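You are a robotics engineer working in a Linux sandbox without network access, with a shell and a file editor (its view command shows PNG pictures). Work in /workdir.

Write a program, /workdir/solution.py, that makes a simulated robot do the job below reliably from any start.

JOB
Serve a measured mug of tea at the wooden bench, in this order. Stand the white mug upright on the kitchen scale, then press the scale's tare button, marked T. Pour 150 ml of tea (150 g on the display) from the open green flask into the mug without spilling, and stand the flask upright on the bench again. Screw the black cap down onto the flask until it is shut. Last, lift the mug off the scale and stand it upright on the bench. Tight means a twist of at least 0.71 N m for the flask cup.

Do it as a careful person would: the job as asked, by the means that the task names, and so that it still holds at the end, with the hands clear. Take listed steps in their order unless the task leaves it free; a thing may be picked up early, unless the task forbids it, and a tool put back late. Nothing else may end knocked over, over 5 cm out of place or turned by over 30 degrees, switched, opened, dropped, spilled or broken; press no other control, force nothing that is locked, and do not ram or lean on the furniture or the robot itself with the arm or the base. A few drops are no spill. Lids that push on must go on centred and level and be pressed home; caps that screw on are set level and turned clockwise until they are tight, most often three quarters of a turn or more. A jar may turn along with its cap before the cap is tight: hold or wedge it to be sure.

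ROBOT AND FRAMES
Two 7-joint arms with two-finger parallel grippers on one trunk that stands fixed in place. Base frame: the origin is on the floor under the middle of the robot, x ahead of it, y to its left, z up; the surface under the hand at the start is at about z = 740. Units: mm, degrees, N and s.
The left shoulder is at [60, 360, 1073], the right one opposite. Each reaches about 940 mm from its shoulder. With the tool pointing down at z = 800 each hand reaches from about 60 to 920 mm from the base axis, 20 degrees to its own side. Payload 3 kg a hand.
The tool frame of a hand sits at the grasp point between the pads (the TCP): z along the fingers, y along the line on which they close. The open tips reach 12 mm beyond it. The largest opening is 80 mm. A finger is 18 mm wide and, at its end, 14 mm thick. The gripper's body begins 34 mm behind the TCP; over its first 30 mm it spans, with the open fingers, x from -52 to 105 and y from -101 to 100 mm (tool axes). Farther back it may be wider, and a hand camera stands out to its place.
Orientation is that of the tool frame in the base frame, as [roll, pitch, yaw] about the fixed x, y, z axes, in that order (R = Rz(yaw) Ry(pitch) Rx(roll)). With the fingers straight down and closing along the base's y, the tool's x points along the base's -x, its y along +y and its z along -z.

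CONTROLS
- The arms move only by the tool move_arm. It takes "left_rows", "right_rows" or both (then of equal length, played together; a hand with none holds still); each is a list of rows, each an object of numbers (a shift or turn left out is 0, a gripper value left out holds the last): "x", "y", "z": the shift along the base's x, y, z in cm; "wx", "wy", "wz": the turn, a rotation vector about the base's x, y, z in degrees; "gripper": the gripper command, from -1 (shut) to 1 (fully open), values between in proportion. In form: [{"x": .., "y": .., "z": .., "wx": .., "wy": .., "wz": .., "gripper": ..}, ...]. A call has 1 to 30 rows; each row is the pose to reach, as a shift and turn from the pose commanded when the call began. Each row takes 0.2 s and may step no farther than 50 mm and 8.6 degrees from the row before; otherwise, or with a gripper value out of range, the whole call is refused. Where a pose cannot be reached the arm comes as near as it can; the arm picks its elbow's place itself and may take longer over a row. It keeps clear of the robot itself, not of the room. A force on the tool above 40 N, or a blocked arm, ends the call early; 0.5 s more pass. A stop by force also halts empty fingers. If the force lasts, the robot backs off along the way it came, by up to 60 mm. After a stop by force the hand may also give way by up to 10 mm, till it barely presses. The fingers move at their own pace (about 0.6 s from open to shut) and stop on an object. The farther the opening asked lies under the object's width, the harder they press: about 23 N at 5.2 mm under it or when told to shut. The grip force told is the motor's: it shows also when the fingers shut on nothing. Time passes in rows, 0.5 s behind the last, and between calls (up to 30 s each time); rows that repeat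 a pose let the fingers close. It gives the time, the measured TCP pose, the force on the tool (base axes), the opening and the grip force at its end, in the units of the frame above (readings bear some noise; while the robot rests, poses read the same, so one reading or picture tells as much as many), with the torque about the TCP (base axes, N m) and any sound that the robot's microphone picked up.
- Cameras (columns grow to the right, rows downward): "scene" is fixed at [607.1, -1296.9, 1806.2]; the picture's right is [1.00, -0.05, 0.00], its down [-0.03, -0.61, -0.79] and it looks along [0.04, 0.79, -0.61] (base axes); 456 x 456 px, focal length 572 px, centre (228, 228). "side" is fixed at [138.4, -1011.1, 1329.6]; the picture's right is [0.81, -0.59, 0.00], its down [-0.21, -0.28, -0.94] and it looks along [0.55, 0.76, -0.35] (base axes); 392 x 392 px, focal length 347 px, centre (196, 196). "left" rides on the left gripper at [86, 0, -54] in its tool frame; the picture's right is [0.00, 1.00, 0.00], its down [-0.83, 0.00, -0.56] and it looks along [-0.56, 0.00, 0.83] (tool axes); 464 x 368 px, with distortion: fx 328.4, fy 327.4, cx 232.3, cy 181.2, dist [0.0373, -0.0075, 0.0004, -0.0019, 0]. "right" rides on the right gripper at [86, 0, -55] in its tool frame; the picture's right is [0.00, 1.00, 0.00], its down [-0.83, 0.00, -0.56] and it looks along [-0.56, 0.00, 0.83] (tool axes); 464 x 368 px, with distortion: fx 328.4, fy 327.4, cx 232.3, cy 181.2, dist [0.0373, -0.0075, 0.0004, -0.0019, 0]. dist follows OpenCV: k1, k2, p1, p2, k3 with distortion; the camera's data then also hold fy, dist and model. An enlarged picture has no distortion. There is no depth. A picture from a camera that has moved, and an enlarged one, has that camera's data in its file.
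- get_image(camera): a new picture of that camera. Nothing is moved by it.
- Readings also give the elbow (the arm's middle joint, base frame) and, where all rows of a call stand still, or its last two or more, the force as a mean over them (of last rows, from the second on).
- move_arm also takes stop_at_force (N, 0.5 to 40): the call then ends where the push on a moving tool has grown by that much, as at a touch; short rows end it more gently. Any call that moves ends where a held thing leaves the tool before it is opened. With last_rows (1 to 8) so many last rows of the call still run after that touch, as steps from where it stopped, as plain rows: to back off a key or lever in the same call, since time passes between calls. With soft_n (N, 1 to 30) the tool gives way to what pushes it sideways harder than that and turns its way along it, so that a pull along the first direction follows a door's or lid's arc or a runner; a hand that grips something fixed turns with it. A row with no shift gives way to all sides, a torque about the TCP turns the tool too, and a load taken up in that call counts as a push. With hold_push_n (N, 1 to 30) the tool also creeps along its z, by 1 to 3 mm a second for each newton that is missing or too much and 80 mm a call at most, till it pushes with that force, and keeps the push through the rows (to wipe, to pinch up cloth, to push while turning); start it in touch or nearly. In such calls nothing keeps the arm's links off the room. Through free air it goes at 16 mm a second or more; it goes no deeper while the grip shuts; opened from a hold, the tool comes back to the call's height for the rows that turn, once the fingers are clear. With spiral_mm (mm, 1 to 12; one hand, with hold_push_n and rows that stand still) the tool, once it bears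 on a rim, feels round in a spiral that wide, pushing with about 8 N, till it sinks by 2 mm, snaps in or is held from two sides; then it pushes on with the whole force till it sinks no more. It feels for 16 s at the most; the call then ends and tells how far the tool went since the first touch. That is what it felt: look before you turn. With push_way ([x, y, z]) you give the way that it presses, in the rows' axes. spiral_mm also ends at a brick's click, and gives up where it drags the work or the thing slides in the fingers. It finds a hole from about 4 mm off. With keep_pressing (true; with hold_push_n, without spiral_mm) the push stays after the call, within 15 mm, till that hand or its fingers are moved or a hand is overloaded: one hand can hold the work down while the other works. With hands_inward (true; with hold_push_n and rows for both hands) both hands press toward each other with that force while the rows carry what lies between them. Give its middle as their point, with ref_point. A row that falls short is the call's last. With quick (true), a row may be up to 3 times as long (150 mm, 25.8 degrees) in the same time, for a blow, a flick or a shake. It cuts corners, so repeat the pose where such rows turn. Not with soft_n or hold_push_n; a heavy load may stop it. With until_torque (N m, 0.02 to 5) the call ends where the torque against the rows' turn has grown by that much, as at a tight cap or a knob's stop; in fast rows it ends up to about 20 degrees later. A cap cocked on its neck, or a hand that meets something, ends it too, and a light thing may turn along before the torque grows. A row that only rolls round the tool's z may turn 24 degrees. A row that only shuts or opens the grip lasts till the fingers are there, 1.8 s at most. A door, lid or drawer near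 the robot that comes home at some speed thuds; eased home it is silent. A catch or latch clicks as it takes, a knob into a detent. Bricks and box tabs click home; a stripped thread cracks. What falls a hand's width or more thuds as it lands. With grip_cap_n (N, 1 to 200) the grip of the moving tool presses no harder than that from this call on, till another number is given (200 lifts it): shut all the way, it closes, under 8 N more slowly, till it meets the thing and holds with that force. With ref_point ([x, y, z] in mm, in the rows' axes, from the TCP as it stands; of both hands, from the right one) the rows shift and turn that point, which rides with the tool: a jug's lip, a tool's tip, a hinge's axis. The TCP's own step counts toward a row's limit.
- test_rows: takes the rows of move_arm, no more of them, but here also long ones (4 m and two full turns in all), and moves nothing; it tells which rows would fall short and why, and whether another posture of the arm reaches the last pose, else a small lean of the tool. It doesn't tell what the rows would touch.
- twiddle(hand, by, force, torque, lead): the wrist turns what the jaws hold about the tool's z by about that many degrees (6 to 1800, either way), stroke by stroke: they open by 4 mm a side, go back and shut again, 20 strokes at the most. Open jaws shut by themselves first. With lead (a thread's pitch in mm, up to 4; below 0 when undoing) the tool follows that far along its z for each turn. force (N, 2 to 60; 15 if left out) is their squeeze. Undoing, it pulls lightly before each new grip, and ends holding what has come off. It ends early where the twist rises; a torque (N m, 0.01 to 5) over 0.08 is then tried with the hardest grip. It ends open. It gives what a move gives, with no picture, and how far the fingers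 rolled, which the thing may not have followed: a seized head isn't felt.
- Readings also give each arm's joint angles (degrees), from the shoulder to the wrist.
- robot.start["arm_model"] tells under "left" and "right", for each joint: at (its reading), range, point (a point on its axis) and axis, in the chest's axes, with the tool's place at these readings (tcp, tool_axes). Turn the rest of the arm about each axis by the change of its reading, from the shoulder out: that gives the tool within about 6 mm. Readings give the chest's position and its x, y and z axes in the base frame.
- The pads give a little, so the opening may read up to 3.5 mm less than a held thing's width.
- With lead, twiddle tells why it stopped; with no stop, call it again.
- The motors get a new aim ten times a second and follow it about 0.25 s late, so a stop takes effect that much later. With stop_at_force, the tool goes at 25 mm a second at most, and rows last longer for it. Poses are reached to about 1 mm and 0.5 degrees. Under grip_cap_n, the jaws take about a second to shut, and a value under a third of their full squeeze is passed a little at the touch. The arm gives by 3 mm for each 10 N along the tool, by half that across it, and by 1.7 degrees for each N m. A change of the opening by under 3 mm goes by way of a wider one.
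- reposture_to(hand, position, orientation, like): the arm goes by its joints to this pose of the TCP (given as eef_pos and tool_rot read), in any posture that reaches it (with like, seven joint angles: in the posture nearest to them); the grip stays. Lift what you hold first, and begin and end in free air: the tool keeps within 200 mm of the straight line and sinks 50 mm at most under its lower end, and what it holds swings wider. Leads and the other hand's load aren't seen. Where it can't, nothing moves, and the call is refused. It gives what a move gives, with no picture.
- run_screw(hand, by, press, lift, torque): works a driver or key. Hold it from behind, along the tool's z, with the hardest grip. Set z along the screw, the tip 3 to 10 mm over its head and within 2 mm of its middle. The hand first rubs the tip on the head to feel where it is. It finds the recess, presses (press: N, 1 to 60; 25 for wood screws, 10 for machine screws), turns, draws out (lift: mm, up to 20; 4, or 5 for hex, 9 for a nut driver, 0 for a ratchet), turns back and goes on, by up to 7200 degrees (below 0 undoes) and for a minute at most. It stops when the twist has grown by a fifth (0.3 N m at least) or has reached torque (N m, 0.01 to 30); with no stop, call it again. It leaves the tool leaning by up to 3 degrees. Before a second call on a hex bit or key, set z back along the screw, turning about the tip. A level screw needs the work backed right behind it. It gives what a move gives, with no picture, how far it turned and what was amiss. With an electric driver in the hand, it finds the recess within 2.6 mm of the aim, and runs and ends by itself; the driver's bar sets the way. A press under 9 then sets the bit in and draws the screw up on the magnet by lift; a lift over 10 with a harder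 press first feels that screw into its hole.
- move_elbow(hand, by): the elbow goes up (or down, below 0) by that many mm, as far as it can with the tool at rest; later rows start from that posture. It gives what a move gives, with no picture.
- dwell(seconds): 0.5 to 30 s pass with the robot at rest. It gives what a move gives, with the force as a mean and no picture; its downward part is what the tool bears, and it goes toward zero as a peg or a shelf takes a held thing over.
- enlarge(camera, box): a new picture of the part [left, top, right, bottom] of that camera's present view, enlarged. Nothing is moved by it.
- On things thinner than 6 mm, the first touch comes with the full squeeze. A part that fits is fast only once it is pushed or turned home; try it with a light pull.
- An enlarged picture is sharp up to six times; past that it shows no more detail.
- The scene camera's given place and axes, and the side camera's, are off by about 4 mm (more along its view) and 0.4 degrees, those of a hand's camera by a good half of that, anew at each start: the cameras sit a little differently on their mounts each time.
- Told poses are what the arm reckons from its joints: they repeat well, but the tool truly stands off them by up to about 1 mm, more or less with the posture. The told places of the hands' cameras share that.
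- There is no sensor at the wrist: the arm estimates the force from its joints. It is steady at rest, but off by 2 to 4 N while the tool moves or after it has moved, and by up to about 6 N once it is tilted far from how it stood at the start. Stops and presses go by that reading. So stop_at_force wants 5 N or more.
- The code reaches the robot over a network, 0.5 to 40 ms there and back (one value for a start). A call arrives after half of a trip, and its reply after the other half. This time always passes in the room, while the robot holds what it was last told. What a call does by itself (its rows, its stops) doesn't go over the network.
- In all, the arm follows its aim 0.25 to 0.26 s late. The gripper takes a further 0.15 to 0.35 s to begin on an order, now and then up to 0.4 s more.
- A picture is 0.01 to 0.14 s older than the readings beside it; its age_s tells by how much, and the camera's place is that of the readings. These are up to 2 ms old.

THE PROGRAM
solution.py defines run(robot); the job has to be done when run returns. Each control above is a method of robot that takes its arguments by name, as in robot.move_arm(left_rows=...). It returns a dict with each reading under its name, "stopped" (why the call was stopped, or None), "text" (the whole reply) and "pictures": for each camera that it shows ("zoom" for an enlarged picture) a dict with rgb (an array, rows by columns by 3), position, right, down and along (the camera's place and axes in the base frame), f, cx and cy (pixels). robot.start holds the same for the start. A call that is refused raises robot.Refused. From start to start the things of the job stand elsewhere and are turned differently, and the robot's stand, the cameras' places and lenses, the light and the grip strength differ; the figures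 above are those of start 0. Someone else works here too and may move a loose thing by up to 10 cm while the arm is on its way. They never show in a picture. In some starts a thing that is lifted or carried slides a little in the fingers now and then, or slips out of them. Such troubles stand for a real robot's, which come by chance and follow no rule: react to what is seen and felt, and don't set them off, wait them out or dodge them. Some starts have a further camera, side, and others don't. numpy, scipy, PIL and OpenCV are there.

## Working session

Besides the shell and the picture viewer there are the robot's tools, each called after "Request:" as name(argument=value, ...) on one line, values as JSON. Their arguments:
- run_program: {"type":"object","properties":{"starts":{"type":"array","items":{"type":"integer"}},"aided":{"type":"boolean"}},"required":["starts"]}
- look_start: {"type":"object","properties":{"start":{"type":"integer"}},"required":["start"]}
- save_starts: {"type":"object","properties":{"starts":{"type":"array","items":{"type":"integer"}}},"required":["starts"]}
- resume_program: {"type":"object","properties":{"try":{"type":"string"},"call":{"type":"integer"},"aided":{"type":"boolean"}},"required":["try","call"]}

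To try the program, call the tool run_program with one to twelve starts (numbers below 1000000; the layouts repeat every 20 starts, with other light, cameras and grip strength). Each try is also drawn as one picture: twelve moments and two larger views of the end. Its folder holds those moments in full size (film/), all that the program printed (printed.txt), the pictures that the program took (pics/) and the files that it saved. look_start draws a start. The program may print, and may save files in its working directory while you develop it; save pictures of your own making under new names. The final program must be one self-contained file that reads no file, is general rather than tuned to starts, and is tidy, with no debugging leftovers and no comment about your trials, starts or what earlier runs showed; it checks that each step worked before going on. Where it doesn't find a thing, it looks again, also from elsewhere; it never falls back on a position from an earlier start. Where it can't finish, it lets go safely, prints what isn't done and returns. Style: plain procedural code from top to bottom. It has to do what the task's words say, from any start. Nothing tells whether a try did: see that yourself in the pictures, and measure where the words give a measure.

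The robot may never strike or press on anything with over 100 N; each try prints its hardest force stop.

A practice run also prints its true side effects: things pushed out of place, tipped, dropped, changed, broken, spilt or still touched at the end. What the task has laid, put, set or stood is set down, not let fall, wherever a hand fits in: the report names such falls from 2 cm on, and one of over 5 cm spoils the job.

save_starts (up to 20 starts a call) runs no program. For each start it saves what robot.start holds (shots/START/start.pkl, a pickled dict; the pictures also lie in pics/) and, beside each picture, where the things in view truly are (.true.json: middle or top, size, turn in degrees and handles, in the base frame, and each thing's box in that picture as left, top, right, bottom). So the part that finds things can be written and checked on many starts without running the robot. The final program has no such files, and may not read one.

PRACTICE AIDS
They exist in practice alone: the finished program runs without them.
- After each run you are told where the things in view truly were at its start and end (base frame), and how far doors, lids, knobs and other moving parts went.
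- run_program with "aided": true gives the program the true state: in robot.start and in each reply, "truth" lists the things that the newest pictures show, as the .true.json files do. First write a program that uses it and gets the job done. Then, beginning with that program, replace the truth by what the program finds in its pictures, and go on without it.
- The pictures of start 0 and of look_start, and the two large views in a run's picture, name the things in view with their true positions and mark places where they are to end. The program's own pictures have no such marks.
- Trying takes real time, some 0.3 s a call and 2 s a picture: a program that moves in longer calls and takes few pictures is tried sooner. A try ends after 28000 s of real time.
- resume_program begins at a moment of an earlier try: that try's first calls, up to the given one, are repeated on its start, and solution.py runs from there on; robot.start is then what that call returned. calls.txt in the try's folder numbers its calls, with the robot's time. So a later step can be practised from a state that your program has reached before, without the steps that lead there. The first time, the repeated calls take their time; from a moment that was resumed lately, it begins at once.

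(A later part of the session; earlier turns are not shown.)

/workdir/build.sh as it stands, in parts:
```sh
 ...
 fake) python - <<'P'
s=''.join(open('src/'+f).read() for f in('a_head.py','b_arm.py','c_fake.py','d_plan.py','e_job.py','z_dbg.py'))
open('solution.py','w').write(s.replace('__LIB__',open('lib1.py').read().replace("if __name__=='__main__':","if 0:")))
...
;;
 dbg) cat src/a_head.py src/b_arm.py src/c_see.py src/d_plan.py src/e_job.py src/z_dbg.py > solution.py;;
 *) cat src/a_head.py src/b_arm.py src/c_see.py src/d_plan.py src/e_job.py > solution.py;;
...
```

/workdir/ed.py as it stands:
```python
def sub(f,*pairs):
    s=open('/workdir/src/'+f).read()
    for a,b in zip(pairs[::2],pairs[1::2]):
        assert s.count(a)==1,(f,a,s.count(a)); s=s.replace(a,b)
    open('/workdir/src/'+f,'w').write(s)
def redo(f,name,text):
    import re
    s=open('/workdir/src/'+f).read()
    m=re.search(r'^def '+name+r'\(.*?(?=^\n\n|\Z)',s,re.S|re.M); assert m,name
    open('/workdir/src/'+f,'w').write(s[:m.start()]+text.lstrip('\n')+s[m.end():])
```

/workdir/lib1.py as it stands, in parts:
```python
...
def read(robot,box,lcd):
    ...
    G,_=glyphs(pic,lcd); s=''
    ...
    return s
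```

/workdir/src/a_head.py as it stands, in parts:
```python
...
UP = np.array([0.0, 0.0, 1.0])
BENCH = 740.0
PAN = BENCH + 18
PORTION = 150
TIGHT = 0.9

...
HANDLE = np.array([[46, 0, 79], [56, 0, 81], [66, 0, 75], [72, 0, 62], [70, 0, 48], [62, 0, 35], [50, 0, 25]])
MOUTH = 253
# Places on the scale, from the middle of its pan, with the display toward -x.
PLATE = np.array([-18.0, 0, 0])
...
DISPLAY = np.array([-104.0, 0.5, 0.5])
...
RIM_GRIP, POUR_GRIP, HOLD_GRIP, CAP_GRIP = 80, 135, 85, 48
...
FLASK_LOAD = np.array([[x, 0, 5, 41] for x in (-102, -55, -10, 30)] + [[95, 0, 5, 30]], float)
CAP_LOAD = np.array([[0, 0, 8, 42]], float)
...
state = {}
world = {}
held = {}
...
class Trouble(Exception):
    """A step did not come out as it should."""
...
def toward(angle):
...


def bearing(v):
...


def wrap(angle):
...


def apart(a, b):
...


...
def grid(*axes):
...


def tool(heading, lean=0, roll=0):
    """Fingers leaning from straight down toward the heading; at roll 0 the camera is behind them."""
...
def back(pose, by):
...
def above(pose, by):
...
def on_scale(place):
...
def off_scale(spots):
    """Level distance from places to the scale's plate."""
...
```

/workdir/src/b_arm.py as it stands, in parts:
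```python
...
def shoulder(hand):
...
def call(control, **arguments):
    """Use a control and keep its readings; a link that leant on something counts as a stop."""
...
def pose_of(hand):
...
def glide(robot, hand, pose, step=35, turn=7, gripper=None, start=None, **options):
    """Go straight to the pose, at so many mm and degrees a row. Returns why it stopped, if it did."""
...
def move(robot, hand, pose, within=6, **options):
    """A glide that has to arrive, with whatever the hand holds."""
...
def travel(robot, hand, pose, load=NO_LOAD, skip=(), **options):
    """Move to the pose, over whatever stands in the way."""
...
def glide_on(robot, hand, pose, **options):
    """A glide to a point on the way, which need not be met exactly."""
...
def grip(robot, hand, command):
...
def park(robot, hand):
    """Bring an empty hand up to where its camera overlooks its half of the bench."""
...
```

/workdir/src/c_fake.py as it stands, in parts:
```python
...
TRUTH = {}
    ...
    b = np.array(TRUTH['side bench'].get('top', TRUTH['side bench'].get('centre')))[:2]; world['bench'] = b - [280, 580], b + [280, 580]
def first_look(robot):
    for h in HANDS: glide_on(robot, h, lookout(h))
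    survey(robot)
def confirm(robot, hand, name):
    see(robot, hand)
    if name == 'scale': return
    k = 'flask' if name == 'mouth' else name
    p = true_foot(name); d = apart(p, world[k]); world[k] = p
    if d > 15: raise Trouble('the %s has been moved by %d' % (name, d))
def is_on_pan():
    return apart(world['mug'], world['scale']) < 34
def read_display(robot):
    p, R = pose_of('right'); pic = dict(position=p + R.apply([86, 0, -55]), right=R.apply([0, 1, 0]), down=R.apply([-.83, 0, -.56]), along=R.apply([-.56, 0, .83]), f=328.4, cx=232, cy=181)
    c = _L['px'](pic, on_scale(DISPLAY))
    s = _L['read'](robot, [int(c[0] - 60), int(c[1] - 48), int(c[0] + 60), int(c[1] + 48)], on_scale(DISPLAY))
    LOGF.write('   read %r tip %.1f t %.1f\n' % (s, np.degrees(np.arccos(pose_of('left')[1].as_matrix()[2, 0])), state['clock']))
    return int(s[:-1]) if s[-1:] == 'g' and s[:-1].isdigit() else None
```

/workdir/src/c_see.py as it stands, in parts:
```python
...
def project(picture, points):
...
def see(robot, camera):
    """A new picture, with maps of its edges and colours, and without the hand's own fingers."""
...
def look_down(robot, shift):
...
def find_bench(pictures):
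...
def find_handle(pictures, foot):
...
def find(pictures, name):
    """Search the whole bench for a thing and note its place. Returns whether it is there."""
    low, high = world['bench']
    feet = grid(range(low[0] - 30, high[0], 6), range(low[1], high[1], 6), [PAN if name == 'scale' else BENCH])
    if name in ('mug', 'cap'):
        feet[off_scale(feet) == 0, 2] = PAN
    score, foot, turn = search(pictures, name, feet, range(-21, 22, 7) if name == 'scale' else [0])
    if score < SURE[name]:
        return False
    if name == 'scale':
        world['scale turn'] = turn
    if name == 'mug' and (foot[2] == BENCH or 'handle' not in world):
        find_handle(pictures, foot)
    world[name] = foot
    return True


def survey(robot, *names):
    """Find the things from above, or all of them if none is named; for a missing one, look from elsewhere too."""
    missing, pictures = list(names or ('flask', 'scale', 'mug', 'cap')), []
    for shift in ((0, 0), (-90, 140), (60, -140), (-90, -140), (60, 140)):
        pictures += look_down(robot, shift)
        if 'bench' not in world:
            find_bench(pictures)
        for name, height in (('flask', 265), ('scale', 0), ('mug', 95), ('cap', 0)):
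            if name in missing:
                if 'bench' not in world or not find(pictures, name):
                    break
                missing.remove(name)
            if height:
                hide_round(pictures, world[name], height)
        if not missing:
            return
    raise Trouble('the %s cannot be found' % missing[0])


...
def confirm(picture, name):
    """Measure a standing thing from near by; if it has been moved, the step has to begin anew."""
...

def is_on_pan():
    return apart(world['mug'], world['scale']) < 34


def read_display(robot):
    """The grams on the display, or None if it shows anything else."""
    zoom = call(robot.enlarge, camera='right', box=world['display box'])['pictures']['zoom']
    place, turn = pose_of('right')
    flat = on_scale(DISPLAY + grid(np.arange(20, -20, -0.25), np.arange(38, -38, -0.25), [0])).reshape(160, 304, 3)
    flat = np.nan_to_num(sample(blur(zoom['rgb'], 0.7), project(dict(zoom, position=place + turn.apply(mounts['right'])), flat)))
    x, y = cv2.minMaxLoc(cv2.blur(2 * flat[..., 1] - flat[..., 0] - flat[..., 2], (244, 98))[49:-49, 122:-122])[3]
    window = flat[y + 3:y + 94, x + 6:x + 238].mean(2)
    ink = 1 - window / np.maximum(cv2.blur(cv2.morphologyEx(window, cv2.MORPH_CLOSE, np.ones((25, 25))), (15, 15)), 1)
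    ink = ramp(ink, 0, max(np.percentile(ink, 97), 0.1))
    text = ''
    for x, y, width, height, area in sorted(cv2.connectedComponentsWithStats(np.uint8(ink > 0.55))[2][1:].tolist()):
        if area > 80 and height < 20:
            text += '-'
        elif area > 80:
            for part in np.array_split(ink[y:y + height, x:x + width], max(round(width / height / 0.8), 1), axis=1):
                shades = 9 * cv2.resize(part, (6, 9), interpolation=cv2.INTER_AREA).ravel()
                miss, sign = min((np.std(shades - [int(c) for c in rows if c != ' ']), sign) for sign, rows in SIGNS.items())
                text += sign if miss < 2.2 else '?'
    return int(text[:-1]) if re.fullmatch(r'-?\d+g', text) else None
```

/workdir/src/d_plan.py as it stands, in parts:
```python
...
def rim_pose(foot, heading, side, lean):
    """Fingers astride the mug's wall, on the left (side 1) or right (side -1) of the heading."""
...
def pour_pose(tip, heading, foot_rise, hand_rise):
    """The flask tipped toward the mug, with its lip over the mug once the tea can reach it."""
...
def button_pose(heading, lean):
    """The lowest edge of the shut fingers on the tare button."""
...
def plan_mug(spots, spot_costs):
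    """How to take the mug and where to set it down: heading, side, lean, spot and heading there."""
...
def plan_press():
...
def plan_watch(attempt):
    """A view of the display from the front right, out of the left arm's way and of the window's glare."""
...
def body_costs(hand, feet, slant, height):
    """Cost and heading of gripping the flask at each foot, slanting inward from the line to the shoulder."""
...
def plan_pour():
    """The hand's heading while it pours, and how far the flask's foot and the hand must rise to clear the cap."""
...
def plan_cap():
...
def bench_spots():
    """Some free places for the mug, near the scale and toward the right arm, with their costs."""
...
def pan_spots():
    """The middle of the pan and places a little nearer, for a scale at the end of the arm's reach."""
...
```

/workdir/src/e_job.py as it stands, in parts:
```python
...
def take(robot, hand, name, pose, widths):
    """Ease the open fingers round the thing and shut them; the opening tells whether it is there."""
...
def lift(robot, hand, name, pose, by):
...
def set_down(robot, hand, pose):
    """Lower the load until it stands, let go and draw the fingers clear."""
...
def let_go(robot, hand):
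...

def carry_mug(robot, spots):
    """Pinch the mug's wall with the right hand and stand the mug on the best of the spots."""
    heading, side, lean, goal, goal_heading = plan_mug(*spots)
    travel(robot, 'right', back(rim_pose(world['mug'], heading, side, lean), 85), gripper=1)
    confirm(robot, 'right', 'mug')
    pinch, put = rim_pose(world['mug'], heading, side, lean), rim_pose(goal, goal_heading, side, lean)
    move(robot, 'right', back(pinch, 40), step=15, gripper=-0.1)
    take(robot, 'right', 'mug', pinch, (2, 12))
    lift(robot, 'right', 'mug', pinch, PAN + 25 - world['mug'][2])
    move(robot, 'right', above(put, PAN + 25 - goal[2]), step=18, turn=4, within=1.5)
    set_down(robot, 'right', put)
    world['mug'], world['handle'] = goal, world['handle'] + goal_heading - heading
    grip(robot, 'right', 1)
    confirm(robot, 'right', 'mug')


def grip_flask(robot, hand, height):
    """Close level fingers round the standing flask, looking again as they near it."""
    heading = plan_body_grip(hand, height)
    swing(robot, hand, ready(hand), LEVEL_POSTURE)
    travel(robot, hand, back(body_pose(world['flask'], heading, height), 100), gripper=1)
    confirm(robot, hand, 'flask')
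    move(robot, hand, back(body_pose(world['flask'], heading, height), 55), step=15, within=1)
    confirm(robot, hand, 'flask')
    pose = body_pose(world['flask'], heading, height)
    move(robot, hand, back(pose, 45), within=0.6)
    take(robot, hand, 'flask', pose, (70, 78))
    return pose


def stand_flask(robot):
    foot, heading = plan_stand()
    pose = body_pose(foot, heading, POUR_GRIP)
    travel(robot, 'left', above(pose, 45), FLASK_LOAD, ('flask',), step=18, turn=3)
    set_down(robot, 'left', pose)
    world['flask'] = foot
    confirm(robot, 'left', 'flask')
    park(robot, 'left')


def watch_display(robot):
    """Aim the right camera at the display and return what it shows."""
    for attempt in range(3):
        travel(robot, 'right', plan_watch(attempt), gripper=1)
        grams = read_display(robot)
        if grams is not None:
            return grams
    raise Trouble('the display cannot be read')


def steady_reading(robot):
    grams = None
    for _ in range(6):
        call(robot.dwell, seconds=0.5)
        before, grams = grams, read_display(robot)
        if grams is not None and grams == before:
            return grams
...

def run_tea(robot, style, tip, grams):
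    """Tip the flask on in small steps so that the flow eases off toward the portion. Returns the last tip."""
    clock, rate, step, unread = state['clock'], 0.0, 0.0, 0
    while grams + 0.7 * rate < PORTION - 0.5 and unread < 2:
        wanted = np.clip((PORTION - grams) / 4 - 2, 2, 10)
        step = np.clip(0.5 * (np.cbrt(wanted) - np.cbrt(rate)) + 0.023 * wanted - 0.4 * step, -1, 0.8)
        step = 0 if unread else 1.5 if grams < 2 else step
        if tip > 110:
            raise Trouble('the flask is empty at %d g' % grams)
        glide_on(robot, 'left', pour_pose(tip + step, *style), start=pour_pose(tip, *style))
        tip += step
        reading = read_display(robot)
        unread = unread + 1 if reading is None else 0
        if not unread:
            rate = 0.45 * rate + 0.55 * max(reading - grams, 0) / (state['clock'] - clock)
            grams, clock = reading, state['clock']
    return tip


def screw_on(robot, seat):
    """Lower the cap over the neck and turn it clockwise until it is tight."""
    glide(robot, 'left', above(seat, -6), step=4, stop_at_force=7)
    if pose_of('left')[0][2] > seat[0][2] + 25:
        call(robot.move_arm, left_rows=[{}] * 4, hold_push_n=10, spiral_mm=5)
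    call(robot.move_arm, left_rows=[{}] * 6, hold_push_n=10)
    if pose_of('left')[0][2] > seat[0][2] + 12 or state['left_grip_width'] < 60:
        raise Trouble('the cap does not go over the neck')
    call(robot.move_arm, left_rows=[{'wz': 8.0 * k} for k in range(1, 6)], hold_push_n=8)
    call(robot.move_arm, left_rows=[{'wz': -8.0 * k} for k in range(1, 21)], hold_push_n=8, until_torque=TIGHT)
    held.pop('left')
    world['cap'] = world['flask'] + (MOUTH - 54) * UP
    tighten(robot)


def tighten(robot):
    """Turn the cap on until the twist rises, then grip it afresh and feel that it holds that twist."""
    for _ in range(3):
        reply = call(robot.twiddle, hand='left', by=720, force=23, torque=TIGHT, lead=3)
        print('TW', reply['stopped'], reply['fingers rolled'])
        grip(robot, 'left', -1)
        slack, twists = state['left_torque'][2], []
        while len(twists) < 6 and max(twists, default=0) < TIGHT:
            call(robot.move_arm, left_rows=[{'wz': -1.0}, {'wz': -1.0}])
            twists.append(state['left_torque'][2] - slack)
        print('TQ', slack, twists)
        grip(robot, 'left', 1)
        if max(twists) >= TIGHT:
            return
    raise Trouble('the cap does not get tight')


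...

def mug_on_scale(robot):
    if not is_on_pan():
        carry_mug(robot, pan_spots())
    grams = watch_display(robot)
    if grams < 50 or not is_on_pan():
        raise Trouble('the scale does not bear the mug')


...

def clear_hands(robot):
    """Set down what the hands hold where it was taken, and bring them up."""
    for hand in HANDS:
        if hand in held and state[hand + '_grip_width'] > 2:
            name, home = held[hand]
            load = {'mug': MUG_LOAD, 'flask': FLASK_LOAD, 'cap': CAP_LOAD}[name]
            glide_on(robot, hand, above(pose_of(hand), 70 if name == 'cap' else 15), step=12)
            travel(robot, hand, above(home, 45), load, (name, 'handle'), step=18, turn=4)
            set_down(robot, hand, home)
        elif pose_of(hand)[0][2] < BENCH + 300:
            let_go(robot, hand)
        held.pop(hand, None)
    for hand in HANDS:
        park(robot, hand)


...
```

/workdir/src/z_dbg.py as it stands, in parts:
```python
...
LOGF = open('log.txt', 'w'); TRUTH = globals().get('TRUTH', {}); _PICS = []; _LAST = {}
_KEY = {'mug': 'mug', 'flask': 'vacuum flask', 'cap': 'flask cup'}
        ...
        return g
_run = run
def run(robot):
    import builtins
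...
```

```bash
cd /workdir && python - <<'P'
from ed import *
sub('c_see.py',"miss < 2.2","miss < 1.5")
redo('e_job.py','carry_mug','''
def carry_mug(robot, spots):
    """Pinch the mug's wall with the right hand and stand the mug on the best of the spots."""
    heading, side, lean, goal, goal_heading = plan_mug(*spots)
    travel(robot, 'right', back(rim_pose(world['mug'], heading, side, lean), 85), gripper=1)
    picture = see(robot, 'right')
    confirm(picture, 'mug')
    if world['mug'][2] == BENCH:
        find_handle([picture], world['mug'])
    if abs(wrap(world['handle'] - heading - 90 * side)) < 35:
        raise Trouble('the handle is in the way')
    move(robot, 'right', back(rim_pose(world['mug'], heading, side, lean), 42), step=15, gripper=-0.1)
    confirm(see(robot, 'right'), 'mug')
    pinch, put = rim_pose(world['mug'], heading, side, lean), rim_pose(goal, goal_heading, side, lean)
    move(robot, 'right', back(pinch, 36))
    take(robot, 'right', 'mug', pinch, (2, 12))
    lift(robot, 'right', 'mug', pinch, PAN + 25 - world['mug'][2])
    move(robot, 'right', above(put, PAN + 25 - goal[2]), step=18, turn=4, within=1.5)
    set_down(robot, 'right', put)
    world['mug'], world['handle'] = goal, world['handle'] + goal_heading - heading
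    grip(robot, 'right', 1)
    confirm(see(robot, 'right'), 'mug')
''')
sub('e_job.py',"""gripper=1)
    confirm(robot, hand, 'flask')""","""gripper=1)
    confirm(see(robot, hand), 'flask')""","""within=1)
    confirm(robot, hand, 'flask')""","""within=1)
    confirm(see(robot, hand), 'flask')""","confirm(robot, 'left', 'flask')","confirm(see(robot, 'left'), 'flask')")
redo('e_job.py','watch_display','''
def watch_display(robot):
    """Aim the right camera at the scale, see that the mug is on it, and return what the display shows."""
    for attempt in range(3):
        travel(robot, 'right', plan_watch(attempt), gripper=1)
        picture = see(robot, 'right')
        confirm(picture, 'scale')
        confirm(picture, 'mug')
        if not is_on_pan():
            raise Trouble('the mug is off the pan')
        world['display box'] = (np.tile(project(picture, on_scale(DISPLAY)), 2) + [-60, -48, 60, 48]).astype(int).tolist()
        grams = read_display(robot)
        if grams is not None:
            return grams
    raise Trouble('the display cannot be read')
''')
redo('e_job.py','run_tea','''
def run_tea(robot, style, tip, grams):
    """Tip the flask on in small steps so that the flow eases off toward the portion. Returns the last tip."""
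    goal, most = (PORTION - 3, 0.3) if grams > PORTION / 2 else (PORTION + 3, 0.8)
    clock, rate, step, unread = state['clock'], 0.0, 0.0, 0
    while grams + 0.7 * rate < goal and unread < 2:
        wanted = np.clip((goal - grams) / 4 - 2, 2, 10)
        step = np.clip(0.5 * (np.cbrt(wanted) - np.cbrt(rate)) + 0.023 * wanted - 0.4 * step, -1, most)
        step = 0 if unread else 1.5 if grams < 2 else step
        if tip > 110:
            raise Trouble('the flask is empty at %d g' % grams)
        glide_on(robot, 'left', pour_pose(tip + step, *style), start=pour_pose(tip, *style))
        tip += step
        reading = read_display(robot)
        unread = unread + 1 if reading is None else 0
        if not unread:
            rate = 0.45 * rate + 0.55 * max(reading - grams, 0) / (state['clock'] - clock)
            grams, clock = reading, state['clock']
    return tip
''')
redo('e_job.py','tighten','''
def tighten(robot):
    """Turn the cap on until the twist rises, and again with a fresh grip until it turns no farther."""
    for _ in range(5):
        reply = call(robot.twiddle, hand='left', by=720, force=23, torque=TIGHT, lead=3)
        if 'torque' in reply['stopped'] and abs(reply['fingers rolled']) < 20:
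            return
    raise Trouble('the cap does not get tight')
''')
s=open('src/e_job.py').read()
a=s.index('def mug_on_scale'); b=s.index('def clear_hands')
s=s[:a]+'''def first_look(robot):
    find_bench(look_down(robot, (0, 0)))
    survey(robot)


def mug_on_scale(robot):
    if not is_on_pan():
        carry_mug(robot, pan_spots())
    if watch_display(robot) < 50:
        raise Trouble('the scale does not bear the mug')


def tare(robot):
    if not is_on_pan():
        carry_mug(robot, pan_spots())
    watch_display(robot)
    heading, lean = plan_press()
    press = button_pose(heading, lean)
    travel(robot, 'right', above(press, 40), gripper=-1)
    move(robot, 'right', above(press, 12), step=10, within=1)
    glide(robot, 'right', above(press, -7), step=2, stop_at_force=6)
    move(robot, 'right', above(press, 60))
    watch_display(robot)
    if abs(steady_reading(robot)) > 1:
        raise Trouble('the display is not at zero')
    park(robot, 'right')


def pour(robot):
    if world.get('tea', 0) >= ENOUGH:
        return
    if not is_on_pan():
        carry_mug(robot, pan_spots())
        park(robot, 'right')
    survey(robot, 'flask', 'cap')
    lift(robot, 'left', 'flask', grip_flask(robot, 'left', POUR_GRIP), 45)
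    style = plan_pour()
    travel(robot, 'left', pour_pose(0, *style), FLASK_LOAD, ('flask',), step=18, turn=3)
    world['flask'] = pose_of('left')[0] - POUR_GRIP * UP
    grams = watch_display(robot)
    see(robot, 'left')
    tip = 60
    try:
        for angle in (20, 40, tip):
            move(robot, 'left', pour_pose(angle, *style), step=15, turn=4)
        see(robot, 'left')
        for _ in range(5):
            if grams >= ENOUGH:
                break
            move(robot, 'left', pour_pose(tip, *style), turn=0.7)
            tip = run_tea(robot, style, tip, grams) - 1.5
            move(robot, 'left', pour_pose(tip - 4, *style))
            grams = steady_reading(robot)
            print('POURED', grams, tip)
    finally:
        for angle in (50, 25, 0):
            glide(robot, 'left', pour_pose(angle, *style), step=15, turn=4)
    see(robot, 'left')
    world['tea'] = steady_reading(robot)
    park(robot, 'right')
    stand_flask(robot)
    if world['tea'] < ENOUGH:
        raise Trouble('the mug holds %d g' % world['tea'])


def close_flask(robot):
    survey(robot, 'flask', *(() if is_capped() else ('cap',)))
    if body_costs('right', world['flask'], np.arange(0, 91, 15.0), HOLD_GRIP)[0].min() > 30:
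        lift(robot, 'left', 'flask', grip_flask(robot, 'left', POUR_GRIP), 45)
        stand_flask(robot)
    grip_flask(robot, 'right', HOLD_GRIP)
    turn = tool(bearing(world['flask'] - shoulder('left')))
    travel(robot, 'left', (world['flask'] + (MOUTH + 75) * UP, turn), gripper=1)
    if is_capped():
        confirm(see(robot, 'left'), 'cap')
        take(robot, 'left', 'cap', (world['cap'] + CAP_GRIP * UP, turn), (64, 77))
    else:
        confirm(see(robot, 'left'), 'neck')
        take_cap(robot)
        screw_on(robot, turn)
    tighten(robot)
    let_go(robot, 'left')
    foot = measure(see(robot, 'left'), 'cap', world['cap'] + grid(*[range(-8, 9, 2)] * 3), np.eye(3))
    print('CAP', foot - world['flask'])
    if abs(foot[2] - BENCH - SHUT) > 5:
        raise Trouble('the cap is not down')
    let_go(robot, 'right')
    park(robot, 'left')
    park(robot, 'right')


def mug_on_bench(robot):
    if world['mug'][2] > BENCH:
        carry_mug(robot, bench_spots())
    park(robot, 'right')
    survey(robot, 'mug')
    if world['mug'][2] > BENCH or off_scale(world['mug'][None]) < 40:
        raise Trouble('the mug is not clear of the scale')


'''+s[b:]
open('src/e_job.py','w').write(s)
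redo('e_job.py','screw_on','''
def take_cap(robot):
    turn = tool(plan_cap())
    travel(robot, 'left', (world['cap'] + (CAP_GRIP + 88) * UP, turn))
    confirm(see(robot, 'left'), 'cap')
    move(robot, 'left', (world['cap'] + (CAP_GRIP + 42) * UP, turn), step=15, within=1)
    confirm(see(robot, 'left'), 'cap')
    pose = world['cap'] + CAP_GRIP * UP, turn
    move(robot, 'left', above(pose, 36), within=0.6)
    take(robot, 'left', 'cap', pose, (64, 77))
    lift(robot, 'left', 'cap', pose, 30)


def screw_on(robot, turn):
    """Lower the cap over the neck, by where it is seen to sit in the fingers, and start it on its thread."""
    foot = world['flask'] + (SHUT + 4) * UP
    travel(robot, 'left', (foot + (CAP_GRIP + 70) * UP, turn), CAP_LOAD, ('cap',), step=22, within=1)
    place = pose_of('left')[0]
    near = place + turn.apply(grid(range(-12, 13, 2), [0], range(CAP_GRIP - 6, CAP_GRIP + 19, 2)))
    seat = place + foot - measure(see(robot, 'left'), 'cap', near, np.eye(3)), turn
    move(robot, 'left', above(seat, 58), step=6, within=0.5)
    glide(robot, 'left', above(seat, -6), step=4, stop_at_force=7)
    if pose_of('left')[0][2] > seat[0][2] + 25:
        call(robot.move_arm, left_rows=[{}] * 4, hold_push_n=10, spiral_mm=5)
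    call(robot.move_arm, left_rows=[{}] * 6, hold_push_n=10)
    if pose_of('left')[0][2] > seat[0][2] + 12 or state['left_grip_width'] < 60:
        raise Trouble('the cap does not go over the neck')
    held.pop('left')
    world['cap'] = foot
    call(robot.move_arm, left_rows=[{'wz': 8.0 * k} for k in range(1, 6)], hold_push_n=8)
    call(robot.move_arm, left_rows=[{'wz': -8.0 * k} for k in range(1, 21)], hold_push_n=8, until_torque=TIGHT)
''')
sub('a_head.py',"PORTION = 150\n","PORTION, ENOUGH = 150, 145\n","MOUTH = 253\n","# Heights on the flask: its mouth, and the cap's lower edge when it is shut.\nMOUTH, SHUT = 253, 199\n")
sub('c_see.py',"""    missing, pictures = list(names or ('flask', 'scale', 'mug', 'cap')), []
""","""    missing, pictures = list(names or ('flask', 'scale', 'mug', 'cap')), []
    if 'cap' in missing and is_capped():
        missing.remove('cap')
""","""def is_on_pan():""","""def is_capped():
    return 'cap' in world and world['cap'][2] > PAN


def is_on_pan():""","""    world[name] = foot
    return True""","""    if name == 'flask' and is_capped():
        world['cap'] = foot + SHUT * UP
    world[name] = foot
    return True""")
sub('e_job.py',"survey(robot, 'flask', *(() if is_capped() else ('cap',)))","survey(robot, 'flask', 'cap')")
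sub('z_dbg.py',"_run = run\n",'''def _true(name):
    k = {'neck': 'flask'}.get(name, name); t = TRUTH.get(_KEY.get(k, 'kitchen scale pan'))
    if not t: return np.full(3, np.nan)
    p = np.array(t.get('centre', t.get('top')), float) - [0, 0, {'mug': 47, 'flask': 126, 'cap': 33}.get(k, 0)]
    return p - 19 * toward(t['yaw']) if k == 'mug' else p
_measure, _search = measure, search; _S = {}
def search(pictures, name, feet, turns=(0,)):
    r = _search(pictures, name, feet, turns); _S[name] = r[0]
    if name == 'handle': LOGF.write('   HANDLE %s true %s s=%.2f\\n' % (r[2], TRUTH.get('mug', {}).get('yaw'), r[0]))
    elif len(pictures) > 1: LOGF.write('   FIND %s s=%.2f %s e=%.0f\\n' % (name, r[0], r[1], apart(r[1], _true(name))))
    return r
def measure(picture, name, feet, ways):
    try: f = _measure(picture, name, feet, ways)
    except Trouble: LOGF.write('   MEASURE %s failed s=%.2f\\n' % (name, _S[name])); raise
    LOGF.write('   MEASURE %s s=%.2f %s e=%s\\n' % (name, _S[name], f.round(1), (f - _true(name)).round(1))); return f
_read = read_display
def read_display(robot):
    g = _read(robot); LOGF.write('   read %s tip %.1f t %.1f\\n' % (g, np.degrees(np.arccos(pose_of('left')[1].as_matrix()[2, 0])), state['clock'])); return g
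_run = run
''')
P
sh build.sh dbg; cat lg.sh
```

```text
1125 solution.py
for d in "$@"; do echo "== $d"; grep -a "JUMP\|{\|While\|Not done\|out of reach\|MISS" $d/log.txt | cut -c1-210; grep -a "read\|POURED" $d/log.txt | awk '/POURED/{printf "[%s] ",$3; next} $2!="'"'0g'"'" && $4>70 {gsub(/[g'"'"']/,"",$2); printf "%s@%s ",$2,$4}' | cut -c1-600; echo; grep -a "IN=" $d/log.txt | sed 's/^\([0-9]*\) [0-9]*s \([a-z_]*\).*IN=\([^ ]*\) tilt=\([0-9.]*\).*/\2 \3 \1/' | awk '{split($2,a,","); if($1!=p||(a[1]-x)^2+(a[2]-y)^2+(a[3]-z)^2>6){printf "%s%s#%s ",($1!=p?"| ":""),$2,$3; x=a[1];y=a[2];z=a[3]} p=$1}'; echo; done
```

Request:
run_program(starts=[25,26,29,30], aided=true)

```text
start 25: the program ran to its end; ended at 301 s after 249 calls; force stops 0; side effects: none; picture: runs/014_start25/film.png
truly, at the start (base frame, mm): mug middle [535.0, -341.0, 787.0], turned 52.0 degrees; kitchen scale pan top [798.0, -165.0, 758.0], turned -90.0 degrees; kitchen scale tare button middle [694.0, -220.0, 759.0], slid to -0.0 (shut 0.0, open 2.0); vacuum flask middle [507.0, 217.0, 866.0], turned 15.0 degrees; side bench top [740.0, -50.0, 740.0], turned 90.0 degrees
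truly, at the end (base frame, mm): mug middle [803.0, -148.0, 805.0], turned 75.0 degrees; kitchen scale pan top [798.0, -165.0, 758.0], turned -90.0 degrees; kitchen scale tare button middle [694.0, -220.0, 759.0], slid to -0.0 (shut 0.0, open 2.0); vacuum flask middle [582.0, 40.0, 866.0], turned -7.0 degrees; side bench top [740.0, -50.0, 740.0], turned 90.0 degrees; flask cup middle [582.0, 40.0, 972.0], turned 79.0 degrees
truly, parts that move: kitchen scale tare button slides from 0 (shut) to 2 (open) mm: -0 at the start, -0 to 1.5 on the way, -0 at the end
solution.py:1117: RuntimeWarning: invalid value encountered in arccos
  g = _read(robot); LOGF.write('   read %s tip %.1f t %.1f\n' % (g, np.degrees(np.arccos(pose_of('left')[1].as_matrix()[2, 0])), state['clock'])); return g
POURED 151 83.71536385523166
While trying to screw the cap on: the cap does not get tight.
While trying to screw the cap on: the left hand fell short by 171 mm.
While trying to screw the cap on: the left hand fell short by 103 mm.
While trying to screw the cap on: the left hand fell short by 102 mm.
While letting go: the left hand fell short by 101 mm.
Not done: screw the cap on; stand the mug on the bench.

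start 26: the program ran to its end; ended at 285 s after 252 calls; force stops 0; side effects: none; picture: runs/014_start26/film.png
truly, at the start (base frame, mm): mug middle [514.0, -222.0, 787.0], turned -127.0 degrees; kitchen scale pan top [739.0, -150.0, 758.0], turned -90.0 degrees; kitchen scale tare button middle [635.0, -205.0, 759.0], slid to -0.0 (shut 0.0, open 2.0); vacuum flask middle [688.0, 50.0, 866.0], turned -159.0 degrees; side bench top [540.0, -100.0, 740.0], turned 90.0 degrees; kitchen scale middle [721.0, -150.0, 749.0], turned -90.0 degrees
truly, at the end (base frame, mm): mug middle [677.0, -377.0, 787.0], turned -94.0 degrees; kitchen scale pan top [739.0, -150.0, 758.0], turned -90.0 degrees; kitchen scale tare button middle [635.0, -205.0, 759.0], slid to -0.0 (shut 0.0, open 2.0); vacuum flask middle [503.0, -4.0, 866.0], turned 180.0 degrees; side bench top [540.0, -100.0, 740.0], turned 90.0 degrees; flask cup middle [503.0, -4.0, 972.0], turned 110.0 degrees
truly, parts that move: kitchen scale tare button slides from 0 (shut) to 2 (open) mm: -0 at the start, -0 to 1.6 on the way, -0 at the end
POURED 154 83.86455449131365
CAP [3.57195310e+00 1.67831168e-01 1.98167555e+02]
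Done: 154 g of tea served, flask shut.

start 29: the program ran to its end; ended at 276 s after 241 calls; force stops 0; side effects: none; picture: runs/014_start29/film.png
truly, at the start (base frame, mm): mug middle [644.0, -428.0, 787.0], turned -9.0 degrees; kitchen scale pan top [722.0, -100.0, 758.0], turned -90.0 degrees; kitchen scale tare button middle [618.0, -155.0, 759.0], slid to -0.0 (shut 0.0, open 2.0); vacuum flask middle [656.0, 134.0, 866.0], turned -6.0 degrees; side bench top [790.0, -50.0, 740.0], turned 90.0 degrees; flask cup middle [670.0, 250.0, 773.0], turned 90.0 degrees
truly, at the end (base frame, mm): mug middle [739.0, -322.0, 787.0], turned -1.0 degrees; kitchen scale pan top [722.0, -100.0, 758.0], turned -90.0 degrees; kitchen scale tare button middle [618.0, -155.0, 759.0], slid to -0.0 (shut 0.0, open 2.0); vacuum flask middle [578.0, 62.0, 866.0], turned -8.0 degrees; side bench top [790.0, -50.0, 740.0], turned 90.0 degrees; flask cup middle [578.0, 62.0, 972.0], turned 82.0 degrees
truly, parts that move: kitchen scale tare button slides from 0 (shut) to 2 (open) mm: -0 at the start, -0 to 1.5 on the way, -0 at the end
POURED 151 83.55578742687311
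CAP [-1.76012485e+00  1.76973221e-01  1.99769383e+02]
Done: 151 g of tea served, flask shut.

start 30: the program ran to its end; ended at 370 s after 314 calls; force stops 0; side effects: none; picture: runs/014_start30/film.png
truly, at the start (base frame, mm): mug middle [700.0, -450.0, 787.0], turned -136.0 degrees; kitchen scale pan top [798.0, -42.0, 758.0], turned -90.0 degrees; kitchen scale tare button middle [694.0, -97.0, 759.0], slid to -0.0 (shut 0.0, open 2.0); vacuum flask middle [639.0, 132.0, 866.0], turned -15.0 degrees; side bench top [740.0, 50.0, 740.0], turned 90.0 degrees; flask cup middle [620.0, 350.0, 773.0], turned 90.0 degrees
truly, at the end (base frame, mm): mug middle [795.0, -54.0, 805.0], turned -85.0 degrees; kitchen scale pan top [798.0, -42.0, 758.0], turned -90.0 degrees; kitchen scale tare button middle [694.0, -97.0, 759.0], slid to -0.0 (shut 0.0, open 2.0); vacuum flask middle [545.0, 134.0, 866.0], turned -12.0 degrees; side bench top [740.0, 50.0, 740.0], turned 90.0 degrees
truly, parts that move: kitchen scale tare button slides from 0 (shut) to 2 (open) mm: -0 at the start, -0 to 1.4 on the way, -0 at the end
While trying to stand the mug on the scale: the mug has moved by 62 mm.
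POURED 151 82.87386407450417
While trying to pour the tea: the flask has moved by 21 mm.
While trying to screw the cap on: the fingers met the cap on their way in.
While trying to screw the cap on: the fingers met the cap on their way in.
While trying to screw the cap on: the fingers met the cap on their way in.
While trying to screw the cap on: the fingers met the cap on their way in.
Not done: screw the cap on; stand the mug on the bench.
```

```bash
cd /workdir; sed -i 's/np.arccos(pose_of(.left.)\[1\].as_matrix()\[2, 0\])/np.arccos(np.clip(pose_of("left")[1].as_matrix()[2, 0], -1, 1))/' src/z_dbg.py; awk '/screw_on/{f=1} f' runs/014_start25/log.txt | cut -c1-250 | head -40; echo; awk '/POURED/{f=1} f' runs/014_start30/log.txt | cut -c1-200 | head -75 | grep -v "read"
```

```text
209 193s close_flask/screw_on/travel l p=619,251,1098 F=-0,-0,-1 w=71.7 q=6,3,6,111,-0,66,0 IN=0,0,14 tilt=0
210 196s close_flask/screw_on/travel l p=542,37,1098 F=1,-1,0 w=71.7 q=17,5,17,109,-2,66,1 IN=-0,-0,15 tilt=0
211 197s close_flask/screw_on/travel/move l p=541,37,1061 F=0,-2,1 w=71.7 q=17,6,17,113,-2,62,1 IN=-0,0,14 tilt=0
212 pic left close_flask/screw_on
   MEASURE cap s=0.48 [ 540.6   36.9 1013.3] e=[-0.4 -0.1 -0.7]
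213 198s close_flask/screw_on/move l p=541,38,1049 F=-0,-3,0 w=71.7 q=17,7,17,114,-2,60,1 IN=-1,-1,15 tilt=0
214 202s close_flask/screw_on l p=542,37,990 F=-1,-2,0 w=71.7 q=18,11,17,117,-4,52,2 IN=-0,0,14 tilt=0 [stopped: stopped in row 16 (left hand): the force on the tool changed by as much as was asked; the commanded pose now lies on the row's line, as f
215 204s close_flask/screw_on l p=542,37,990 F=-1,-0,10 w=71.7 q=18,11,17,117,-4,52,2 IN=-0,0,15 tilt=0
216 206s close_flask/screw_on l p=544,38,992 F=4,-0,9 w=72.3 q=21,11,13,118,-4,52,41
   JUMP flask [542.  37. 867.] -> [549.  40. 868.] yaw 16.0 tilt 3
217 211s close_flask/screw_on l p=544,38,990 F=5,-2,9 w=72.0 q=7,12,28,118,-8,51,-115
218 230s close_flask/tighten l p=544,38,995 F=1,-2,-0 w=80.1 q=5,12,30,117,-7,52,-36 [stopped: the force on the tool changed by as much as was asked; the commanded pose is now the measured one] [fingers rolled: 100.0] [strokes: 2]
   JUMP flask [550.  39. 868.] -> [554.  36. 868.] yaw 14.0 tilt 2
   JUMP cap [545.  38. 975.] -> [549.  36. 975.] yaw -49.0 tilt 2
219 249s close_flask/tighten l p=551,36,995 F=-0,-3,0 w=80.1 q=-4,14,39,116,-11,53,-140 [stopped: the grip shut on nothing] [fingers rolled: 284.0] [strokes: 3]
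   JUMP flask [554.  36. 868.] -> [579.  39. 866.] yaw 4.0 tilt 0
   JUMP cap [549.  36. 975.] -> [579.  39. 972.] yaw 90.0 tilt 0
220 266s close_flask/tighten l p=551,37,992 F=0,-1,-0 w=0.0 q=-6,15,41,116,-13,53,-160 [stopped: the grip shut on nothing] [fingers rolled: 21.0] [strokes: 1]
   JUMP flask [579.  39. 866.] -> [589.  30. 869.] yaw -6.0 tilt 5
   JUMP cap [579.  39. 972.] -> [594.  23. 974.] yaw 80.0 tilt 5
221 268s close_flask/tighten l p=551,37,992 F=0,-1,-0 w=0.0 q=-6,15,41,116,-13,53,-160 [stopped: the jaws are shut, and hold nothing]
222 270s close_flask/tighten l p=551,37,992 F=0,-1,-0 w=0.0 q=-6,15,41,116,-13,53,-160 [stopped: the jaws are shut, and hold nothing]
PRINT While trying to screw the cap on: the cap does not get tight.
223 271s clear_hands/let_go/grip l p=551,37,992 F=-1,-2,0 w=36.0 q=-6,15,41,116,-13,53,-160
   JUMP flask [589.  30. 869.] -> [592.  40. 869.] yaw -7.0 tilt 5
   JUMP cap [594.  23. 974.] -> [601.  40. 974.] yaw 79.0 tilt 5
224 273s clear_hands/let_go l p=550,36,1072 F=-0,-2,-1 w=36.0 q=-7,9,43,110,-7,63,-164
   JUMP flask [592.  40. 869.] -> [582.  40. 866.] yaw -7.0 tilt 0
   JUMP cap [601.  40. 974.] -> [582.  40. 972.] yaw 79.0 tilt 0
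225 274s clear_hands/let_go/grip r p=530,37,825 F=-2,-1,-3 w=36.0 q=70,43,-14,121,-118,73,-10
226 276s clear_hands/let_go r p=450,37,826 F=-1,0,-4 w=36.0 q=75,39,-10,129,-111,79,-9
227 280s clear_hands/park/travel l p=556,120,1073 F=0,-2,1 w=80.1 q=-37,99,121,107,-78,118,-209 [left hand out of reach, approached as far as the arm can: row 13 (row 13: joint 2, 7 at its end (1 is at the shoulder); short by 10.0 mm and 9.0 degrees)
228 281s clear_hands/park/travel/move l p=554,120,1074 F=0,-2,0 w=80.1 q=-37,98,121,107,-78,118,-209 [left hand out of reach, approached as far as the arm can: row 1 (row 1: joint 2, 7 at its end (1 is at the shoulder); short by 13.0 mm and 6.0 degre
229 281s clear_hands/park/travel/move l p=554,120,1075 F=0,-2,-1 w=80.1 q=-37,98,121,107,-78,118,-209 [left hand out of reach, approached as far as the arm can: row 1 (row 1: joint 2, 7 at its end (1 is at the shoulder); short by 13.0 mm and 6.0 degr
230 282s clear_hands/park/travel/move l p=553,120,1076 F=0,-1,-1 w=80.1 q=-37,98,121,107,-78,118,-208 [left hand out of reach, approached as far as the arm can: row 1 (row 1: joint 2, 7 at its end (1 is at the shoulder); short by 13.0 mm and 6.0 degr
PRINT While trying to screw the cap on: the left hand fell short by 171 mm.
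231 283s clear_hands/let_go/grip r p=450,37,826 F=-2,-0,-3 w=36.0 q=75,39,-10,129,-111,79,-9
232 285s clear_hands/let_go r p=370,38,826 F=-2,-0,-3 w=36.0 q=80,36,-5,134,-103,85,-9
233 286s clear_hands/park/travel l p=553,120,1156 F=-0,-2,-1 w=80.1 q=-34,89,125,98,-71,121,-209
234 287s clear_hands/park/travel l p=552,124,1155 F=-0,-2,0 w=80.1 q=-27,99,135,98,-80,131,-209 [left hand out of reach, approached as far as the arm can: row 1 (row 1: joint 2, 7 at its end (1 is at the shoulder); short by 3.0 mm and 4.0 degrees)]

PRINT POURED 151 82.87386407450417
163 134s pour l p=751,87,901 F=-2,-10,-6 w=71.9 q=55,48,-28,100,-113,55,-72 IN=-9,-1,15 tilt=51
164 135s pour l p=746,105,923 F=-2,-11,-6 w=71.9 q=54,43,-27,104,-116,56,-47 IN=-9,-1,16 tilt=26
165 137s pour l p=744,111,920 F=-1,-12,-4 w=70.1 q=51,42,-24,105,-118,57,-21 IN=-10,0,19 tilt=4
166 pic left pour
171 142s pour/park/travel/move r p=565,-260,1227 F=1,-1,1 w=80.0 q=2,3,9,90,2,103,10
172 145s pour/stand_flask/travel/move l p=555,137,920 F=-2,-10,-6 w=70.1 q=66,25,-21,136,-104,76,-17 IN=-10,-0,19 tilt=4
173 148s pour/stand_flask/set_down l p=556,138,885 F=-1,-10,-6 w=67.6 q=64,30,-20,134,-104,76,-14 IN=-15,0,22 tilt=15 [stopped: stopped in row 11 (left hand): the force on the tool changed by as much 
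174 149s pour/stand_flask/set_down l p=556,138,885 F=-2,-9,-6 w=67.6 q=64,30,-20,134,-104,76,-14 IN=-15,0,23 tilt=15 [stopped: stopped in row 2 (left hand): the force on the tool changed by as much as
175 150s pour/stand_flask/set_down/let_go/grip l p=556,138,886 F=-2,-10,0 w=80.0 q=64,30,-20,134,-104,76,-15 IN=-17,1,1 tilt=6
176 152s pour/stand_flask/set_down/let_go l p=484,103,886 F=1,-11,0 w=80.0 q=70,28,-15,138,-95,82,-15
   JUMP flask [557. 138. 869.] -> [546. 134. 866.] yaw -12.0 tilt 0
177 pic left pour/stand_flask
   MEASURE flask s=0.29 [543.  127.8 740. ] e=[-3.  -6.2  0. ]
PRINT While trying to pour the tea: the flask has moved by 21 mm.
178 153s clear_hands/let_go/grip l p=484,103,886 F=0,-11,-0 w=80.0 q=70,28,-15,138,-95,82,-15
179 155s clear_hands/let_go l p=412,68,886 F=0,-10,0 w=80.0 q=75,27,-8,138,-85,87,-16
180 156s clear_hands/park/travel l p=412,68,966 F=-2,-11,-1 w=80.0 q=75,13,-8,143,-86,89,-24
181 159s clear_hands/park/travel/move l p=640,230,1150 F=-2,-10,-0 w=80.0 q=53,-4,-26,133,-114,66,-45
182 162s clear_hands/park/swing l p=566,200,1227 F=0,1,-0 w=80.0 q=9,6,8,86,4,104,17
183 163s clear_hands/park/travel/move r p=565,-260,1226 F=1,0,1 w=80.0 q=2,3,9,90,2,103,11
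184 pic left survey/look_down
185 pic right survey/look_down
   FIND flask s=0.46 [539. 142. 740.] e=11
   FIND scale s=0.91 [797. -38. 758.] e=4
   FIND mug s=0.71 [791. -32. 758.] e=4
   FIND cap s=0.61 [617. 358. 740.] e=9
186 pic left close_flask/survey/look_down
187 pic right close_flask/survey/look_down
   FIND flask s=0.46 [539. 142. 740.] e=11
   FIND cap s=0.61 [617. 358. 740.] e=9
188 174s close_flask/grip_flask/swing r p=640,-230,1150 F=0,0,2 w=80.0 q=60,-4,-34,134,-115,67,-46
189 177s close_flask/grip_flask/travel r p=434,130,945 F=0,-1,1 w=80.0 q=78,26,-10,126,-112,74,-24
190 178s close_flask/grip_flask/travel/move r p=434,130,825 F=-1,-0,-1 w=80.0 q=77,43,-8,118,-113,77,-14
191 pic right close_flask/grip_flask
   MEASURE flask s=0.54 [546.1 133.  740. ] e=[ 0.1 -1.   0. ]
192 180s close_flask/grip_flask/move r p=486,127,825 F=0,-0,-1 w=80.0 q=74,46,-12,114,-117,72,-14
193 pic right close_flask/grip_flask
   MEASURE flask s=0.57 [545.4 132.8 740. ] e=[-0.6 -1.2  0. ]
194 181s close_flask/grip_flask/move r p=496,127,825 F=0,-2,0 w=80.0 q=74,46,-12,113,-117,72,-14
195 182s close_flask/grip_flask/move r p=496,128,825 F=0,-1,0 w=80.0 q=74,46,-12,113,-117,72,-15
196 184s close_flask/grip_flask/take r p=540,132,825 F=1,-1,0 w=80.0 q=70,49,-14,108,-120,68,-15
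197 186s close_flask/grip_flask/take/grip r p=540,132,826 F=-0,-2,3 w=74.1 q=70,49,-14,108,-120,68,-16
198 188s close_flask/travel/move l p=545,132,1068 F=-0,0,1 w=80.0 q=13,-2,12,121,0,61,-0
199 pic left close_flask
   MEASURE neck s=0.47 [544.3 140.5 740. ] e=[-1.7  7.5  0. ]
200 190s close_flask/take_cap/travel l p=617,358,996 F=-2,-1,0 w=80.0 q=0,6,-0,122,1,51,-0
201 192s close_flask/take_cap/travel/move l p=617,358,876 F=-2,0,2 w=80.0 q=1,18,-0,126,0,36,0
202 pic left close_flask/take_cap
   MEASURE cap s=0.62 [614.4 354.6 740. ] e=[-5.6  4.6  0. ]
203 193s close_flask/take_cap/move l p=615,355,830 F=-1,-1,1 w=80.0 q=1,24,-0,126,0,30,0
204 pic left close_flask/take_cap
   MEASURE cap s=0.52 [614.7 354.3 740. ] e=[-5.3  4.3  0. ]
205 194s close_flask/take_cap/move l p=614,354,824 F=-0,0,1 w=80.0 q=1,25,-0,126,0,28,0
206 196s close_flask/take_cap/take l p=614,354,810 F=-1,1,2 w=80.0 q=0,26,0,126,0,27,-0 [stopped: stopped in row 6 (left hand): the force on the tool changed by as much as was asked; the commanded pos
PRINT While trying to screw the cap on: the fingers met the cap on their way in.
207 197s clear_hands/let_go/grip l p=614,354,810 F=-0,0,2 w=80.0 q=1,27,-0,126,0,28,0
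208 199s clear_hands/let_go l p=614,354,890 F=-0,1,-1 w=80.0 q=1,16,-0,126,0,37,0
209 200s clear_hands/let_go/grip r p=540,132,826 F=-1,-1,0 w=80.0 q=71,49,-14,108,-120,68,-16
210 202s clear_hands/let_go r p=461,123,826 F=1,-2,1 w=80.0 q=76,44,-11,118,-115,75,-14
211 205s clear_hands/park/travel l p=565,200,1210 F=-0,2,0 w=80.0 q=9,5,7,90,4,100,17
212 205s clear_hands/park/travel/move l p=566,200,1226 F=-0,2,0 w=80.0 q=9,6,7,86,4,104,17
213 207s clear_hands/park/travel r p=460,123,1026 F=-0,-1,-1 w=80.0 q=76,15,-12,128,-115,69,-32
214 210s clear_hands/park/travel/move r p=640,-230,1150 F=-0,1,0 w=80.0 q=53,-4,-27,133,-114,66,-46
215 214s clear_hands/park/swing r p=565,-260,1226 F=1,0,1 w=80.0 q=11,3,-1,89,3,103,10
216 pic left survey/look_down
217 pic right survey/look_down
   FIND flask s=0.44 [539. 142. 740.] e=11
   FIND scale s=0.91 [797. -38. 758.] e=4
   FIND mug s=0.70 [791. -32. 758.] e=4
   FIND cap s=0.60 [617. 358. 740.] e=9
```

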